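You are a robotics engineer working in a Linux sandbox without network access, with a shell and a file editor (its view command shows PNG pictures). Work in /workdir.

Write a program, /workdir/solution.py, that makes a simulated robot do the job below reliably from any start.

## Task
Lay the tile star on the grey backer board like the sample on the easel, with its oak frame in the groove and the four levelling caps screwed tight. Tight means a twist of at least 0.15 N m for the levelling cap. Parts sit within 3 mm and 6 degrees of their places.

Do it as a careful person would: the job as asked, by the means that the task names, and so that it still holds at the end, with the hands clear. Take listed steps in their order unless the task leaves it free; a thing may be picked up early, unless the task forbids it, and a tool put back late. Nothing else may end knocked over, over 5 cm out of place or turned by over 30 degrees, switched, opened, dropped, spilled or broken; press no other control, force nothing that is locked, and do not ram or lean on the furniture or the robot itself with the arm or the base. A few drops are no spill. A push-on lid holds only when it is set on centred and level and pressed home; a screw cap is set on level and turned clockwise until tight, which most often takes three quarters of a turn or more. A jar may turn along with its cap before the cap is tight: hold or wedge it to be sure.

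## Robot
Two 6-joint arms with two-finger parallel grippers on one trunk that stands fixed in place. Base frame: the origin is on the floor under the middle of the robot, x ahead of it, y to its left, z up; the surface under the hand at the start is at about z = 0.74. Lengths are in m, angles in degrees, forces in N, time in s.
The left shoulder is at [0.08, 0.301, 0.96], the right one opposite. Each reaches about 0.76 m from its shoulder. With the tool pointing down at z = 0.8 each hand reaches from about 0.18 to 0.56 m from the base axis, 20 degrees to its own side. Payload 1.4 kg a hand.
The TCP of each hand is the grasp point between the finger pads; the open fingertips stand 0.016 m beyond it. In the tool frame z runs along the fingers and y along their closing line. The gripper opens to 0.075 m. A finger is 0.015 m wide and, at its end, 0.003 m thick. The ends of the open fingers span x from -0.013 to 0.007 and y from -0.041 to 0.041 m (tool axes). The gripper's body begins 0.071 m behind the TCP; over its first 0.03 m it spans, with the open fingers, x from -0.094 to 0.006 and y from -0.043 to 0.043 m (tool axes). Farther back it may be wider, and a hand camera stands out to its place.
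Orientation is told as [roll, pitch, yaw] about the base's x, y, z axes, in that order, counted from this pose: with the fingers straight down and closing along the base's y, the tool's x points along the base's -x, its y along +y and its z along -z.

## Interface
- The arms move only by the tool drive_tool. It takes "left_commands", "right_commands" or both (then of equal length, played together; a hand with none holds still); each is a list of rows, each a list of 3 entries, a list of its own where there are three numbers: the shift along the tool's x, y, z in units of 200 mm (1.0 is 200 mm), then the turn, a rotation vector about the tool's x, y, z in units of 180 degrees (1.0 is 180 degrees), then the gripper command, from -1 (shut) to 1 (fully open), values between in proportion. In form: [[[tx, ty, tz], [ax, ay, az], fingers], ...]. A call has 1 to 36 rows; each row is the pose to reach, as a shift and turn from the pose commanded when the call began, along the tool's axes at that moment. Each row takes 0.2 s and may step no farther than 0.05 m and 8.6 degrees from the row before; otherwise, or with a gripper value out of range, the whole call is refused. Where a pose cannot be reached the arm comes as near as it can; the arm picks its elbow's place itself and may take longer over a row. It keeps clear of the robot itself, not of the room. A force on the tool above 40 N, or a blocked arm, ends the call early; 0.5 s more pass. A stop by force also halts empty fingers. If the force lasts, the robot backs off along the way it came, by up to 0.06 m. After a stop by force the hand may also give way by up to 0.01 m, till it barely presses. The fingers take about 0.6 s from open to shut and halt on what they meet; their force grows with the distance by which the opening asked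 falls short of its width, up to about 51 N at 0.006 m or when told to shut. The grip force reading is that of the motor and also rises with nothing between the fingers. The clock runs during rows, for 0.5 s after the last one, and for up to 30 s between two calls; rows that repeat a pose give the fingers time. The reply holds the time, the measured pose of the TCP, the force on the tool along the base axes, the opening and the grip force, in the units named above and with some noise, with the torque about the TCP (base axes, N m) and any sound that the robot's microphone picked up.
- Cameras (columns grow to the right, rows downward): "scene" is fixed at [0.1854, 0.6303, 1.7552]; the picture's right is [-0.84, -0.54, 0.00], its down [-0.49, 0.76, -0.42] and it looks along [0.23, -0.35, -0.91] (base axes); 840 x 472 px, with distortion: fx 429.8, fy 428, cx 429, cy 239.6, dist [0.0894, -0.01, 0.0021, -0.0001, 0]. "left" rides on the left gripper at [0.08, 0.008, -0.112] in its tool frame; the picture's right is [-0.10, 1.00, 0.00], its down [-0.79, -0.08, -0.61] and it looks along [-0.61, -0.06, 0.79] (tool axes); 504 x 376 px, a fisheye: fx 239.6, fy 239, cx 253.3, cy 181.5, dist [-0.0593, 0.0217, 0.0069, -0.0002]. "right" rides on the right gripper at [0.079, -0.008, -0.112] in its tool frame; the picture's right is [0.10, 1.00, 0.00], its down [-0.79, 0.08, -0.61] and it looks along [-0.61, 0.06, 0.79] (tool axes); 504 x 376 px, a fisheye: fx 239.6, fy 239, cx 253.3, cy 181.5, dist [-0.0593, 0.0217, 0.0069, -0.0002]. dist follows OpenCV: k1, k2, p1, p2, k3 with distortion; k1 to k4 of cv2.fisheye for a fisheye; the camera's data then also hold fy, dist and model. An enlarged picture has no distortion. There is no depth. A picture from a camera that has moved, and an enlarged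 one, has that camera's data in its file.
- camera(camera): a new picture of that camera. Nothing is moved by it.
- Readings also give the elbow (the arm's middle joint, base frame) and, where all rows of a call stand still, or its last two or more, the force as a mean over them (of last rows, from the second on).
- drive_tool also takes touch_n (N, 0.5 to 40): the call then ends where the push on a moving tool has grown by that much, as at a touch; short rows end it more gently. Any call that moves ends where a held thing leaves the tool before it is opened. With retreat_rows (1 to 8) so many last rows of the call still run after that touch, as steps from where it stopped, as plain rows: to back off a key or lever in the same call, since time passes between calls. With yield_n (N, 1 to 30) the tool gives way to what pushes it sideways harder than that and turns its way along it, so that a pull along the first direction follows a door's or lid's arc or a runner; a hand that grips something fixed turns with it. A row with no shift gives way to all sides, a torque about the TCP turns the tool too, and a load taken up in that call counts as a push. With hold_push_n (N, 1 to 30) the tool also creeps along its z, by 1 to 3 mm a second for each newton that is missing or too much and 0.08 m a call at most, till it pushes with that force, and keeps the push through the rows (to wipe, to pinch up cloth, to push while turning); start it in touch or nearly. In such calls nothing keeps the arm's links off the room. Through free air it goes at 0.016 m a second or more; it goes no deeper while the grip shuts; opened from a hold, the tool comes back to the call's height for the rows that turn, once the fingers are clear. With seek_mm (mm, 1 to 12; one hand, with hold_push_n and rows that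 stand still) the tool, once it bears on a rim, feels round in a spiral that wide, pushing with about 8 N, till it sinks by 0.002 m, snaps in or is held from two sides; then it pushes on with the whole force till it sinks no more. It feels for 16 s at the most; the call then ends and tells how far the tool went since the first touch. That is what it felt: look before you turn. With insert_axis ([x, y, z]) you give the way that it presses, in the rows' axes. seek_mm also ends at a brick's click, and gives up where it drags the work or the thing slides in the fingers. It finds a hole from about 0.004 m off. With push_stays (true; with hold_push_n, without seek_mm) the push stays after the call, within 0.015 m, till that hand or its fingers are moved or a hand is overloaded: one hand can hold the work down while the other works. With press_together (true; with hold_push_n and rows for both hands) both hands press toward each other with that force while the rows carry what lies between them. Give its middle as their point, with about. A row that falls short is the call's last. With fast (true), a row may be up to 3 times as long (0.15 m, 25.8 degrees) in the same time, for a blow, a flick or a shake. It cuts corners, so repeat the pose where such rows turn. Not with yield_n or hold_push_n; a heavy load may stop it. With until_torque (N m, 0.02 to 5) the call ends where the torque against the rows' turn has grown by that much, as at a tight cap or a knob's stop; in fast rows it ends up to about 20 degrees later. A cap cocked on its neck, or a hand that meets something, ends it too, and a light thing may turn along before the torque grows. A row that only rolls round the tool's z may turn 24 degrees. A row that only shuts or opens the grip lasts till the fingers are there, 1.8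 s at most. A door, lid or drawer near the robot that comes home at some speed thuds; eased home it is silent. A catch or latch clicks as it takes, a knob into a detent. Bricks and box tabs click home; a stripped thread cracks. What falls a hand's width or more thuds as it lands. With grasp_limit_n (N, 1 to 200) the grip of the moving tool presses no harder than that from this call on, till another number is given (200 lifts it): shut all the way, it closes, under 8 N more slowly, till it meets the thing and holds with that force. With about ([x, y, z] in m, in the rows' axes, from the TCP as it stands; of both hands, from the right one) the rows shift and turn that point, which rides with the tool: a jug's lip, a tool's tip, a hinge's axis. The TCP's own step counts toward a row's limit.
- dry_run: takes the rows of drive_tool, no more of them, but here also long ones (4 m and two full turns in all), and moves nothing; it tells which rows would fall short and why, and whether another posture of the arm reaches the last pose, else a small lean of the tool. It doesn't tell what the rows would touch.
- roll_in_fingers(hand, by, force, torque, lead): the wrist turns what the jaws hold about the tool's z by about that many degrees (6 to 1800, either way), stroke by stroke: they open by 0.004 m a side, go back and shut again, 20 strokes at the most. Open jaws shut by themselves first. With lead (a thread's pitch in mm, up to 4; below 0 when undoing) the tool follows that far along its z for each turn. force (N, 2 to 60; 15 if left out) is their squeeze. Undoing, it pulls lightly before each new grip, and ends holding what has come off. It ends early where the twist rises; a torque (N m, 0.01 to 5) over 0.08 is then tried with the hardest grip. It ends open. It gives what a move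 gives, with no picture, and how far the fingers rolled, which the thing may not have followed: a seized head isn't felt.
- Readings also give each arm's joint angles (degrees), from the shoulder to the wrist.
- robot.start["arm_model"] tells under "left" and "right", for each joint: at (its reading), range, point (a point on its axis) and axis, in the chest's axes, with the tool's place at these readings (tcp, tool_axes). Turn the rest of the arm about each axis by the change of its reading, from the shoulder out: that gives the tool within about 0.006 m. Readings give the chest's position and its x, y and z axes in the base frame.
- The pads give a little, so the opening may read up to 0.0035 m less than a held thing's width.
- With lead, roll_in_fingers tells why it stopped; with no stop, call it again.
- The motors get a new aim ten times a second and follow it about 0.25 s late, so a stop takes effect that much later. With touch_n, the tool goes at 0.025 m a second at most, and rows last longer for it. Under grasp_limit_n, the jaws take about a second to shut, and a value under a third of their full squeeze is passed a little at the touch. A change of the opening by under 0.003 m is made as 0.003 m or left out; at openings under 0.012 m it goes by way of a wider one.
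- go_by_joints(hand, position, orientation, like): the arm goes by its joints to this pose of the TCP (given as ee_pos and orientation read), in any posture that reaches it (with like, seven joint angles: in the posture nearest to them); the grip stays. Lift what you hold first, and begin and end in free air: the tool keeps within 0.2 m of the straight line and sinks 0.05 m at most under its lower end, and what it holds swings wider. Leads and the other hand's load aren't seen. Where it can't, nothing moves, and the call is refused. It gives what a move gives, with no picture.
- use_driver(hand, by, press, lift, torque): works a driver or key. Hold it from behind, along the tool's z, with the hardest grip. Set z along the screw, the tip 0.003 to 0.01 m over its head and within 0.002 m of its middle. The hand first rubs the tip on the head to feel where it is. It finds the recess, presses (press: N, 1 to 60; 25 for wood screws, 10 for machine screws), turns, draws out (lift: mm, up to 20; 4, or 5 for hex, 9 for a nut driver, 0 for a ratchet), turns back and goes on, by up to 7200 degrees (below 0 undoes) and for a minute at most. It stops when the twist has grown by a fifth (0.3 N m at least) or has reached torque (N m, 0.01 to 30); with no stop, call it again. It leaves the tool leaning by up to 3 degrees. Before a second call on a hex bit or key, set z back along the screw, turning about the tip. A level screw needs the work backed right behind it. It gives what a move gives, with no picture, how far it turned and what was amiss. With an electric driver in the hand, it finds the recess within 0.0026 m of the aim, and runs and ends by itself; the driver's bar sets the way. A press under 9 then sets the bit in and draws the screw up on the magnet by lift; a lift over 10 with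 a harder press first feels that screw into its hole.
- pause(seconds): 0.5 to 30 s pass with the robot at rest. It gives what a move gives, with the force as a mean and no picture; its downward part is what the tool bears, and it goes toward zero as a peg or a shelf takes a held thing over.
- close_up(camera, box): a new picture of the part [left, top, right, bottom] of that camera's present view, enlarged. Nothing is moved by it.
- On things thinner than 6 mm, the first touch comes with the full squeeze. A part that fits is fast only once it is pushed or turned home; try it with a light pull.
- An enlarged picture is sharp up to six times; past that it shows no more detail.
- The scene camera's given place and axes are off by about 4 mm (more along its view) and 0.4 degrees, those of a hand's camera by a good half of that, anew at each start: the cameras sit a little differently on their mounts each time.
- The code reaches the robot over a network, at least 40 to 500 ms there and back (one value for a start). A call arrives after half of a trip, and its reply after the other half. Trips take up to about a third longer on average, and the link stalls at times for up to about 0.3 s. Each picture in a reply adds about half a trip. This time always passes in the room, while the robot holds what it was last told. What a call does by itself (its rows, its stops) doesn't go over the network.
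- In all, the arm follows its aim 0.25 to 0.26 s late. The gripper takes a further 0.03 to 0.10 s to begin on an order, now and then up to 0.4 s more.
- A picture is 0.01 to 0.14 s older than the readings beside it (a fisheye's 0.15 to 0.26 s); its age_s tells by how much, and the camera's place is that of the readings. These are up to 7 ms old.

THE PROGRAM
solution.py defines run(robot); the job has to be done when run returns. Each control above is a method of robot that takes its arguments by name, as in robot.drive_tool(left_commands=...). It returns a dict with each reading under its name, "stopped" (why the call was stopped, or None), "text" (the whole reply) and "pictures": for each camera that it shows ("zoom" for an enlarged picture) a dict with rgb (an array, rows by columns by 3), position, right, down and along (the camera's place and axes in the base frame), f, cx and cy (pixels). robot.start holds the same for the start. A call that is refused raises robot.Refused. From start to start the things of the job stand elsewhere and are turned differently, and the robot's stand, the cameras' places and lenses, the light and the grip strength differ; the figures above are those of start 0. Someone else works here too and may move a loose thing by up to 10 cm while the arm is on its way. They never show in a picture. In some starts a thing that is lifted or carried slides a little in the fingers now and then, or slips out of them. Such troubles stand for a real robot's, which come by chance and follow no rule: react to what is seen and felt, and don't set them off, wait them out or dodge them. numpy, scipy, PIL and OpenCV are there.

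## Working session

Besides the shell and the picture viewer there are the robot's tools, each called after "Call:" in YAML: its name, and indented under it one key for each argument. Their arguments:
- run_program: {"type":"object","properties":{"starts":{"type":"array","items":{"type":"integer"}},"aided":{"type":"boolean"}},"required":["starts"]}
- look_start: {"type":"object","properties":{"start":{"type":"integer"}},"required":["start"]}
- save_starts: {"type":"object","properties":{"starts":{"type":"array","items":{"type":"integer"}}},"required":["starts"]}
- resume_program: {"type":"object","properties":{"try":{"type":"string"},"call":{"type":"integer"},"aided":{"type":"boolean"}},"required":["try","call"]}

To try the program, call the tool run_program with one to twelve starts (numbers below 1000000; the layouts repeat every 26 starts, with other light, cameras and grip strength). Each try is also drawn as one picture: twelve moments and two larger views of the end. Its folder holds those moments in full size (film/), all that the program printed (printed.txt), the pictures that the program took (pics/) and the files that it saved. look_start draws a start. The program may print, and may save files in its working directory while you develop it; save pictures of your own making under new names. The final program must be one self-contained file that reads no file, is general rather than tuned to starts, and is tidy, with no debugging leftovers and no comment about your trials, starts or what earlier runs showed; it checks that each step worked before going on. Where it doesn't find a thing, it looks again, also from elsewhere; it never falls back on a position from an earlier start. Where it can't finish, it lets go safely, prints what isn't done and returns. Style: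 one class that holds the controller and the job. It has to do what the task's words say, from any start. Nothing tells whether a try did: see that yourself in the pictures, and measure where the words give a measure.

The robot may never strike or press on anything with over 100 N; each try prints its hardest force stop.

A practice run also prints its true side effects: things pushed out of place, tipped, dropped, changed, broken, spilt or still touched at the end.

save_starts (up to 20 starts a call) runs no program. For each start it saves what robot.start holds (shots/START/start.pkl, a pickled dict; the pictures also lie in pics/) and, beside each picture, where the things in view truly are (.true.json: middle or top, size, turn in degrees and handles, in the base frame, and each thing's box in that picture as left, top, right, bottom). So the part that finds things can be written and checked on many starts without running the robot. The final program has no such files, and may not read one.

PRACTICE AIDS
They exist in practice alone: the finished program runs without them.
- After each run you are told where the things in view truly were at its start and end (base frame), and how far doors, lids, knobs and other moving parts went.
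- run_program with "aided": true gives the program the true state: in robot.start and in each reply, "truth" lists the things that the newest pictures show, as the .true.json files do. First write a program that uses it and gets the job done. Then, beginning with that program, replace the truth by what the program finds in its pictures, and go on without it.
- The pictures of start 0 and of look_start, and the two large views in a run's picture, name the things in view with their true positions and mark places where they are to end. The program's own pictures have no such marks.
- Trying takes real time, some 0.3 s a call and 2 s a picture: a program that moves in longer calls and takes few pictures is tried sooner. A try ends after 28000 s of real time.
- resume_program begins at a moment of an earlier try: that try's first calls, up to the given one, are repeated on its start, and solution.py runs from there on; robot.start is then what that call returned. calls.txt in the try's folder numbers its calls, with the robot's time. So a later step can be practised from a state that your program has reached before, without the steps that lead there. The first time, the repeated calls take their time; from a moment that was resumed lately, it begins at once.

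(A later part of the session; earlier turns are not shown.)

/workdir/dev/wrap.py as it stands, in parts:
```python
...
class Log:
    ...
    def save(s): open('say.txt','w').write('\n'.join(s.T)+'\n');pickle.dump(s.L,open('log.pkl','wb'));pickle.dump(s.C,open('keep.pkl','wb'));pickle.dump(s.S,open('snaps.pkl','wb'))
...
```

```bash
cd /workdir; ls runs/055_start69/pics/*.png | xargs -n1 basename | tr '\n' ' '; echo; awk '{printf "%s:%s:%s ", $1,int($2),substr($4,1,2)}' runs/055_start69/calls.txt | cut -c1-9000
```

```text
000_left.png 000_right.png 000_scene.png 007_zoom.png 010_zoom.png 012_zoom.png 015_zoom.png 017_zoom.png 019_zoom.png 022_zoom.png 023_zoom.png 025_zoom.png 028_zoom.png 030_zoom.png 033_zoom.png 035_zoom.png 038_zoom.png 042_zoom.png 044_zoom.png 047_zoom.png 049_zoom.png 052_zoom.png 054_zoom.png 057_zoom.png 058_zoom.png 060_zoom.png 063_zoom.png 065_zoom.png 068_zoom.png 070_zoom.png 075_zoom.png 084_zoom.png 097_zoom.png 099_zoom.png 107_zoom.png 113_zoom.png 115_zoom.png 122_zoom.png 128_zoom.png 130_zoom.png 138_zoom.png 144_zoom.png 146_zoom.png 156_zoom.png 159_zoom.png 166_zoom.png 171_zoom.png 175_zoom.png 181_zoom.png 187_zoom.png 189_zoom.png 196_zoom.png 202_zoom.png 204_zoom.png 211_zoom.png 216_zoom.png 220_zoom.png 222_zoom.png 224_zoom.png 227_zoom.png 237_zoom.png 241_zoom.png 247_zoom.png 252_zoom.png 256_zoom.png 262_zoom.png 270_zoom.png 272_zoom.png 280_zoom.png 287_zoom.png 291_zoom.png 300_zoom.png 303_zoom.png 309_zoom.png 316_zoom.png 318_zoom.png 320_zoom.png 323_zoom.png 326_zoom.png 328_zoom.png 330_zoom.png 334_zoom.png 336_zoom.png 338_zoom.png 341_zoom.png 343_zoom.png 345_zoom.png 348_zoom.png 357_zoom.png 360_zoom.png 362_zoom.png 364_zoom.png 368_zoom.png 374_zoom.png 381_zoom.png 385_zoom.png 387_zoom.png 389_zoom.png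 392_zoom.png 394_zoom.png 396_zoom.png 399_zoom.png 408_zoom.png 411_zoom.png 413_zoom.png 415_zoom.png 419_zoom.png 425_zoom.png 432_zoom.png 435_zoom.png 437_zoom.png 439_zoom.png 442_zoom.png 448_zoom.png 453_zoom.png 456_zoom.png 545_zoom.png 552_zoom.png 557_zoom.png 559_zoom.png 656_zoom.png 658_zoom.png 660_zoom.png 662_zoom.png 676_zoom.png 682_zoom.png 688_zoom.png 690_zoom.png 758_zoom.png 761_zoom.png 763_zoom.png 765_zoom.png 771_zoom.png 776_zoom.png 778_zoom.png 856_zoom.png 858_zoom.png 860_zoom.png 
1:0:go 2:3:dr 3:4:go 4:7:dr 5:11:dr 6:12:cl 7:15:dr 8:15:cl 9:17:dr 10:17:cl 11:21:dr 12:21:cl 13:23:dr 14:24:cl 15:26:dr 16:26:cl 17:29:dr 18:29:cl 19:30:cl 20:33:dr 21:33:cl 22:37:dr 23:37:cl 24:41:dr 25:41:cl 26:44:dr 27:44:cl 28:48:dr 29:48:cl 30:51:dr 31:52:cl 32:54:dr 33:58:dr 34:59:cl 35:62:dr 36:62:cl 37:64:dr 38:65:cl 39:68:dr 40:68:cl 41:71:dr 42:71:cl 43:73:dr 44:74:cl 45:77:dr 46:77:cl 47:77:cl 48:80:dr 49:80:cl 50:84:dr 51:84:cl 52:87:dr 53:87:cl 54:90:dr 55:90:cl 56:93:dr 57:94:cl 58:96:dr 59:102:dr 60:102:cl 61:105:dr 62:107:dr 63:108:dr 64:110:dr 65:118:dr 66:119:dr 67:119:cl 68:121:dr 69:124:dr 70:125:dr 71:126:dr 72:134:dr 73:135:dr 74:138:dr 75:139:dr 76:141:dr 77:141:cl 78:148:dr 79:148:cl 80:150:dr 81:152:dr 82:154:dr 83:156:dr 84:160:dr 85:161:cl 86:162:dr 87:168:dr 88:169:dr 89:171:dr 90:171:cl 91:175:dr 92:175:cl 93:177:dr 94:179:dr 95:181:dr 96:183:dr 97:187:dr 98:187:cl 99:188:dr 100:194:dr 101:196:dr 102:198:dr 103:198:cl 104:203:dr 105:203:cl 106:205:dr 107:207:dr 108:209:dr 109:211:dr 110:217:dr 111:217:cl 112:218:dr 113:225:dr 114:227:dr 115:229:dr 116:229:cl 117:237:dr 118:237:cl 119:239:dr 120:241:dr 121:243:dr 122:245:dr 123:249:dr 124:252:dr 125:253:dr 126:255:dr 127:255:cl 128:261:dr 129:261:cl 130:263:dr 131:265:dr 132:267:dr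 133:269:dr 134:273:dr 135:273:cl 136:274:dr 137:280:dr 138:282:dr 139:284:dr 140:284:cl 141:292:dr 142:295:dr 143:295:cl 144:297:dr 145:299:dr 146:300:dr 147:303:dr 148:307:dr 149:307:cl 150:308:dr 151:313:dr 152:314:dr 153:316:dr 154:316:cl 155:320:dr 156:320:cl 157:322:dr 158:324:dr 159:326:dr 160:328:dr 161:335:dr 162:335:cl 163:336:dr 164:341:dr 165:342:dr 166:344:dr 167:344:cl 168:352:dr 169:352:cl 170:354:dr 171:356:dr 172:358:dr 173:360:dr 174:364:dr 175:364:cl 176:365:dr 177:371:dr 178:372:dr 179:374:dr 180:374:cl 181:381:dr 182:386:dr 183:386:cl 184:388:dr 185:388:cl 186:390:dr 187:390:cl 188:401:dr 189:406:dr 190:406:cl 191:408:dr 192:410:dr 193:411:dr 194:414:dr 195:417:dr 196:420:dr 197:421:dr 198:423:dr 199:423:cl 200:428:dr 201:435:dr 202:436:cl 203:438:dr 204:439:dr 205:441:dr 206:443:dr 207:448:dr 208:448:cl 209:449:dr 210:454:dr 211:455:dr 212:458:dr 213:458:cl 214:465:dr 215:468:dr 216:468:cl 217:471:dr 218:473:dr 219:474:dr 220:476:dr 221:479:dr 222:479:cl 223:481:dr 224:489:dr 225:492:dr 226:493:dr 227:495:dr 228:497:dr 229:497:cl 230:502:dr 231:502:cl 232:505:dr 233:507:dr 234:508:dr 235:510:dr 236:512:dr 237:519:dr 238:519:cl 239:521:dr 240:529:dr 241:532:dr 242:533:dr 243:535:dr 244:537:dr 245:538:cl 246:548:dr 247:553:dr 248:553:cl 249:557:dr 250:558:dr 251:560:dr 252:562:dr 253:568:dr 254:571:dr 255:572:dr 256:574:dr 257:574:cl 258:578:dr 259:578:cl 260:580:dr 261:582:dr 262:583:dr 263:585:dr 264:588:dr 265:588:cl 266:590:dr 267:597:dr 268:599:dr 269:600:dr 270:601:dr 271:603:dr 272:603:cl 273:606:dr 274:606:cl 275:608:dr 276:608:cl 277:610:dr 278:610:cl 279:618:dr 280:622:dr 281:623:cl 282:625:dr 283:626:cl 284:629:dr 285:629:cl 286:647:dr 287:652:dr 288:652:cl 289:655:dr 290:655:cl 291:657:dr 292:657:cl 293:666:dr 294:670:dr 295:670:cl 296:673:dr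 297:673:cl 298:676:dr 299:676:cl 300:698:dr 301:698:cl 302:701:dr 303:702:dr 304:704:dr 305:706:dr 306:708:dr 307:711:dr 308:713:dr 309:715:dr 310:715:cl 311:720:dr 312:725:dr 313:725:cl 314:727:dr 315:727:cl 316:729:dr 317:729:cl 318:740:dr 319:744:dr 320:744:cl 321:746:dr 322:748:dr 323:749:dr 324:751:dr 325:754:dr 326:754:cl 327:756:dr 328:763:dr 329:765:dr 330:766:dr 331:767:dr 332:769:dr 333:769:cl 334:775:dr 335:780:dr 336:780:cl 337:782:dr 338:782:cl 339:785:dr 340:785:cl 341:793:dr 342:798:dr 343:798:cl 344:801:dr 345:801:cl 346:804:dr 347:804:cl 348:825:dr 349:825:cl 350:827:dr 351:829:dr 352:830:dr 353:832:dr 354:835:dr 355:838:dr 356:839:dr 357:841:dr 358:842:cl 359:846:dr 360:851:dr 361:851:cl 362:853:dr 363:853:cl 364:855:dr 365:855:cl 366:866:dr 367:870:dr 368:870:cl 369:872:dr 370:874:dr 371:875:dr 372:877:dr 373:880:dr 374:880:cl 375:882:dr 376:890:dr 377:891:dr 378:892:dr 379:893:dr 380:895:dr 381:896:cl 382:901:dr 383:906:dr 384:907:cl 385:909:dr 386:909:cl 387:911:dr 388:911:cl 389:918:dr 390:918:cl 391:920:dr 392:922:dr 393:923:dr 394:925:dr 395:928:dr 396:928:cl 397:930:dr 398:935:dr 399:937:dr 400:939:dr 401:939:cl 402:942:go 403:946:dr 404:946:cl 405:948:dr 406:949:dr 407:953:dr 408:954:dr 409:956:dr 410:959:dr 411:960:dr 412:964:dr 413:965:dr 414:966:dr 415:970:dr 416:971:dr 417:975:dr 418:976:dr 419:977:dr 420:981:dr 421:982:dr 422:986:dr 423:987:dr 424:988:dr 425:992:dr 426:993:dr 427:997:dr 428:998:dr 429:999:dr 430:1003:dr 431:1004:dr 432:1008:dr 433:1009:dr 434:1010:dr 435:1014:dr 436:1015:dr 437:1019:dr 438:1020:dr 439:1021:dr 440:1025:dr 441:1026:dr 442:1030:dr 443:1031:dr 444:1032:dr 445:1036:dr 446:1037:dr 447:1041:dr 448:1042:dr 449:1043:dr 450:1047:dr 451:1048:dr 452:1052:dr 453:1053:dr 454:1054:dr 455:1058:dr 456:1059:dr 457:1063:dr 458:1064:dr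 459:1065:dr 460:1069:dr 461:1070:dr 462:1074:dr 463:1075:dr 464:1076:dr 465:1080:dr 466:1081:dr 467:1085:dr 468:1086:dr 469:1087:dr 470:1091:dr 471:1092:dr 472:1096:dr 473:1097:dr 474:1099:dr 475:1103:dr 476:1104:dr 477:1106:dr 478:1107:dr 479:1108:dr 480:1109:dr 481:1111:dr 482:1112:dr 483:1113:dr 484:1114:dr 485:1116:dr 486:1117:go 487:1123:dr 488:1124:go 489:1128:dr 490:1128:cl 491:1130:dr 492:1132:dr 493:1133:dr 494:1135:dr 495:1138:dr 496:1138:cl 497:1139:dr 498:1144:dr 499:1145:dr 500:1148:dr 501:1148:cl 502:1154:dr 503:1154:cl 504:1156:dr 505:1157:dr 506:1161:dr 507:1162:dr 508:1163:dr 509:1167:dr 510:1168:dr 511:1171:dr 512:1173:dr 513:1174:dr 514:1177:dr 515:1179:dr 516:1182:dr 517:1183:dr 518:1184:dr 519:1188:dr 520:1189:dr 521:1192:dr 522:1193:dr 523:1194:dr 524:1198:dr 525:1199:dr 526:1203:dr 527:1204:dr 528:1205:dr 529:1208:dr 530:1210:dr 531:1213:dr 532:1214:dr 533:1215:dr 534:1218:dr 535:1220:dr 536:1223:dr 537:1224:dr 538:1225:dr 539:1229:dr 540:1230:dr 541:1233:dr 542:1235:dr 543:1236:dr 544:1240:dr 545:1241:dr 546:1244:dr 547:1245:dr 548:1246:dr 549:1250:dr 550:1251:dr 551:1255:dr 552:1256:dr 553:1257:dr 554:1260:dr 555:1261:dr 556:1265:dr 557:1266:dr 558:1267:dr 559:1270:dr 560:1271:dr 561:1275:dr 562:1276:dr 563:1277:dr 564:1280:dr 565:1282:dr 566:1285:dr 567:1286:dr 568:1288:dr 569:1291:dr 570:1292:dr 571:1295:dr 572:1296:dr 573:1298:dr 574:1301:dr 575:1302:dr 576:1306:dr 577:1307:dr 578:1308:dr 579:1311:dr 580:1313:dr 581:1316:dr 582:1318:dr 583:1319:dr 584:1322:dr 585:1323:dr 586:1325:dr 587:1326:dr 588:1327:dr 589:1328:dr 590:1329:dr 591:1331:dr 592:1333:dr 593:1334:go 594:1340:dr 595:1340:go 596:1345:dr 597:1346:cl 598:1348:dr 599:1348:cl 600:1350:dr 601:1350:cl 602:1355:dr 603:1356:cl 604:1357:dr 605:1358:dr 606:1359:dr 607:1360:dr 608:1361:dr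 609:1362:dr 610:1364:dr 611:1365:dr 612:1366:dr 613:1367:dr 614:1369:dr 615:1370:go 616:1376:dr 617:1376:cl 618:1378:dr 619:1380:dr 620:1381:dr 621:1383:dr 622:1388:dr 623:1388:cl 624:1390:dr 625:1395:dr 626:1396:dr 627:1398:dr 628:1398:cl 629:1404:dr 630:1404:cl 631:1406:dr 632:1407:dr 633:1412:dr 634:1413:dr 635:1414:dr 636:1419:dr 637:1420:dr 638:1425:dr 639:1426:dr 640:1427:dr 641:1432:dr 642:1433:dr 643:1438:dr 644:1439:dr 645:1440:dr 646:1444:dr 647:1446:dr 648:1451:dr 649:1452:dr 650:1453:dr 651:1457:dr 652:1459:dr 653:1463:dr 654:1464:dr 655:1466:dr 656:1470:dr 657:1472:dr 658:1476:dr 659:1477:dr 660:1479:dr 661:1483:dr 662:1485:dr 663:1489:dr 664:1490:dr 665:1492:dr 666:1496:dr 667:1497:dr 668:1502:dr 669:1503:dr 670:1505:dr 671:1509:dr 672:1511:dr 673:1515:dr 674:1516:dr 675:1518:dr 676:1522:dr 677:1524:dr 678:1528:dr 679:1529:dr 680:1531:dr 681:1535:dr 682:1537:dr 683:1541:dr 684:1542:dr 685:1543:dr 686:1546:dr 687:1547:dr 688:1548:dr 689:1549:dr 690:1550:dr 691:1552:dr 692:1553:go 693:1559:dr 694:1559:go 695:1564:dr 696:1564:cl 697:1566:dr 698:1571:dr 699:1571:cl 700:1574:dr 701:1574:cl 702:1583:dr 703:1583:cl 704:1585:dr 705:1587:dr 706:1588:dr 707:1590:dr 708:1596:dr 709:1596:cl 710:1597:dr 711:1602:dr 712:1603:dr 713:1606:dr 714:1606:cl 715:1612:dr 716:1612:cl 717:1614:dr 718:1615:dr 719:1620:dr 720:1621:dr 721:1622:dr 722:1626:dr 723:1628:dr 724:1632:dr 725:1633:dr 726:1634:dr 727:1639:dr 728:1640:dr 729:1644:dr 730:1645:dr 731:1646:dr 732:1651:dr 733:1652:dr 734:1656:dr 735:1657:dr 736:1659:dr 737:1663:dr 738:1664:dr 739:1668:dr 740:1669:dr 741:1671:dr 742:1675:dr 743:1676:dr 744:1681:dr 745:1682:dr 746:1683:dr 747:1687:dr 748:1688:dr 749:1693:dr 750:1694:dr 751:1695:dr 752:1700:dr 753:1701:dr 754:1705:dr 755:1706:dr 756:1708:dr 757:1712:dr 758:1713:dr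 759:1718:dr 760:1719:dr 761:1720:dr 762:1724:dr 763:1725:dr 764:1730:dr 765:1731:dr 766:1732:dr 767:1736:dr 768:1737:dr 769:1742:dr 770:1743:dr 771:1744:dr 772:1748:dr 773:1750:dr 774:1755:dr 775:1756:dr 776:1757:dr 777:1761:dr 778:1762:dr 779:1763:dr 780:1764:dr 781:1766:dr 782:1767:dr 783:1768:dr 784:1769:dr 785:1770:dr 786:1771:dr 787:1773:dr 788:1774:go 789:1780:dr 790:1781:go 791:1786:dr 792:1786:cl 793:1788:dr 794:1788:cl 795:1790:dr 796:1791:cl 797:1797:dr 
```

```bash
cd /workdir; cat > /tmp/m.py <<'EOF'
from PIL import Image, ImageDraw
ns=[291,300,303,309,316,318,320,323,326,328,330,334,336,338,341,343,345,348,357,360,362,364,368,374,381,385,387,389,392,394,396,399,408,411,413,415,419,425,432,435,437,439]
W,H=280,230;im=Image.new('RGB',(W*7,H*6))
for k,n in enumerate(ns):
    p=Image.open(f'runs/055_start69/pics/{n:03d}_zoom.png').convert('RGB').resize((W,H)).point(lambda v:min(255,int(255*(v/255)**.7)));ImageDraw.Draw(p).text((4,4),str(n),fill=(255,255,0));im.paste(p,(k%7*W,k//7*H))
im.save('v/m69.png')
EOF
python3 /tmp/m.py
```

```text
(no output)
```

View /workdir/v/m69.png

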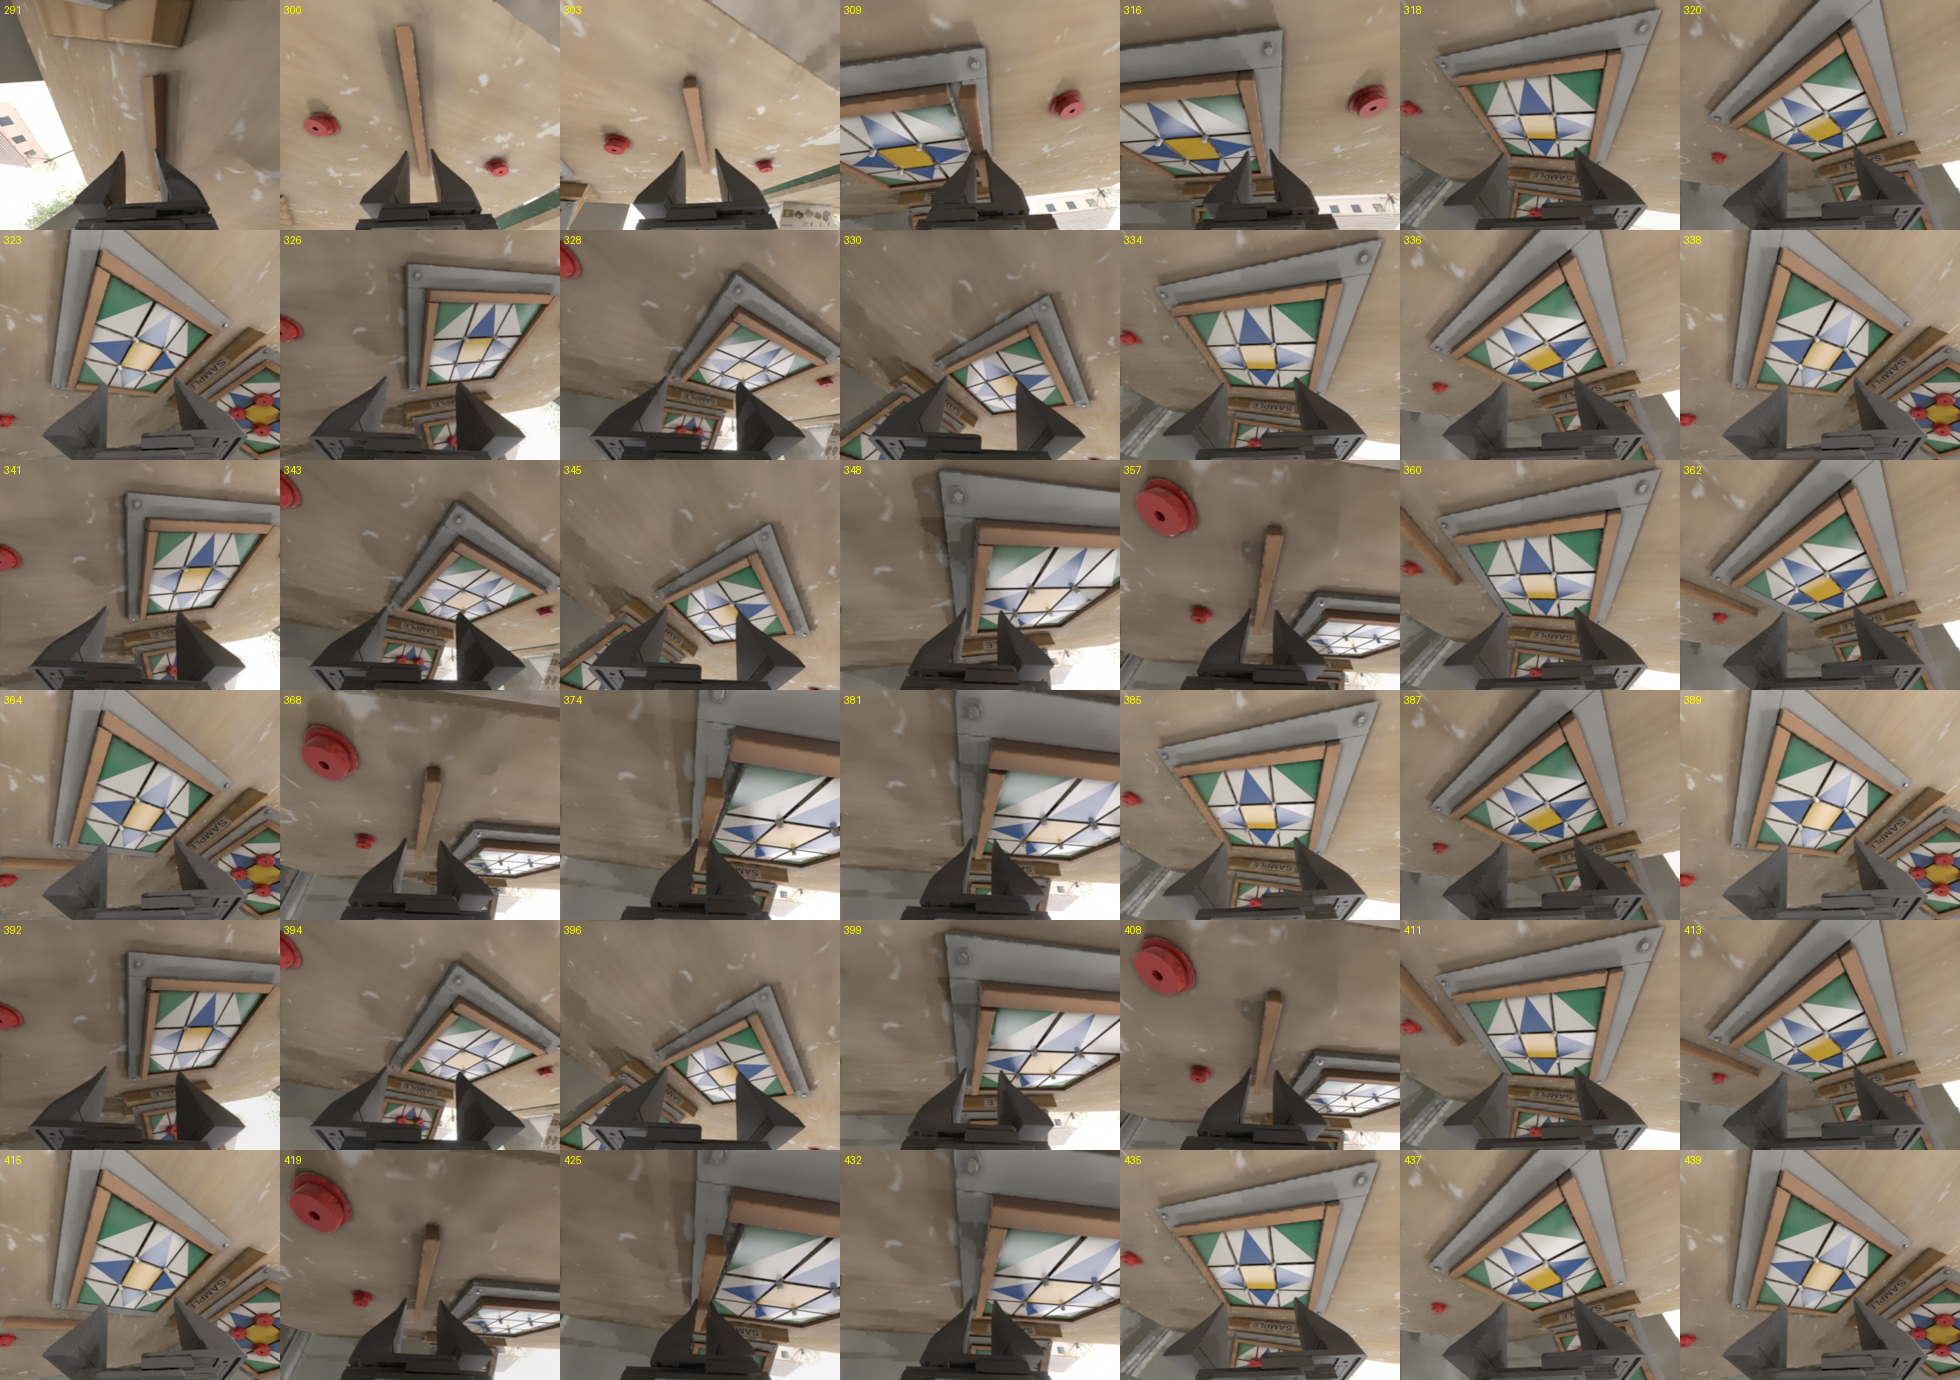

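```bash
cd /workdir; cat > /tmp/m.py <<'EOF'
from PIL import Image, ImageDraw
ns=[323,389,439];im=Image.new('RGB',(1800,1000))
for k,n in enumerate(ns):
    p=Image.open(f'runs/055_start69/pics/{n:03d}_zoom.png').convert('RGB');w,h=p.size
    p=p.crop((int(.15*w),int(.45*h),int(.75*w),int(.8*h))).resize((600,330),Image.LANCZOS).point(lambda v:min(255,int(255*(v/255)**.7)));ImageDraw.Draw(p).text((4,4),str(n),fill=(255,255,0));im.paste(p,(k*600,0))
for k,n in enumerate([348,399,432]):
    p=Image.open(f'runs/055_start69/pics/{n:03d}_zoom.png').convert('RGB');w,h=p.size
    p=p.crop((int(.3*w),int(.15*h),int(.85*w),int(.85*h))).resize((600,660),Image.LANCZOS).point(lambda v:min(255,int(255*(v/255)**.7)));ImageDraw.Draw(p).text((4,4),str(n),fill=(255,255,0));im.paste(p,(k*600,335))
im.save('v/m69.png')
EOF
python3 /tmp/m.py
```

```text
(no output)
```

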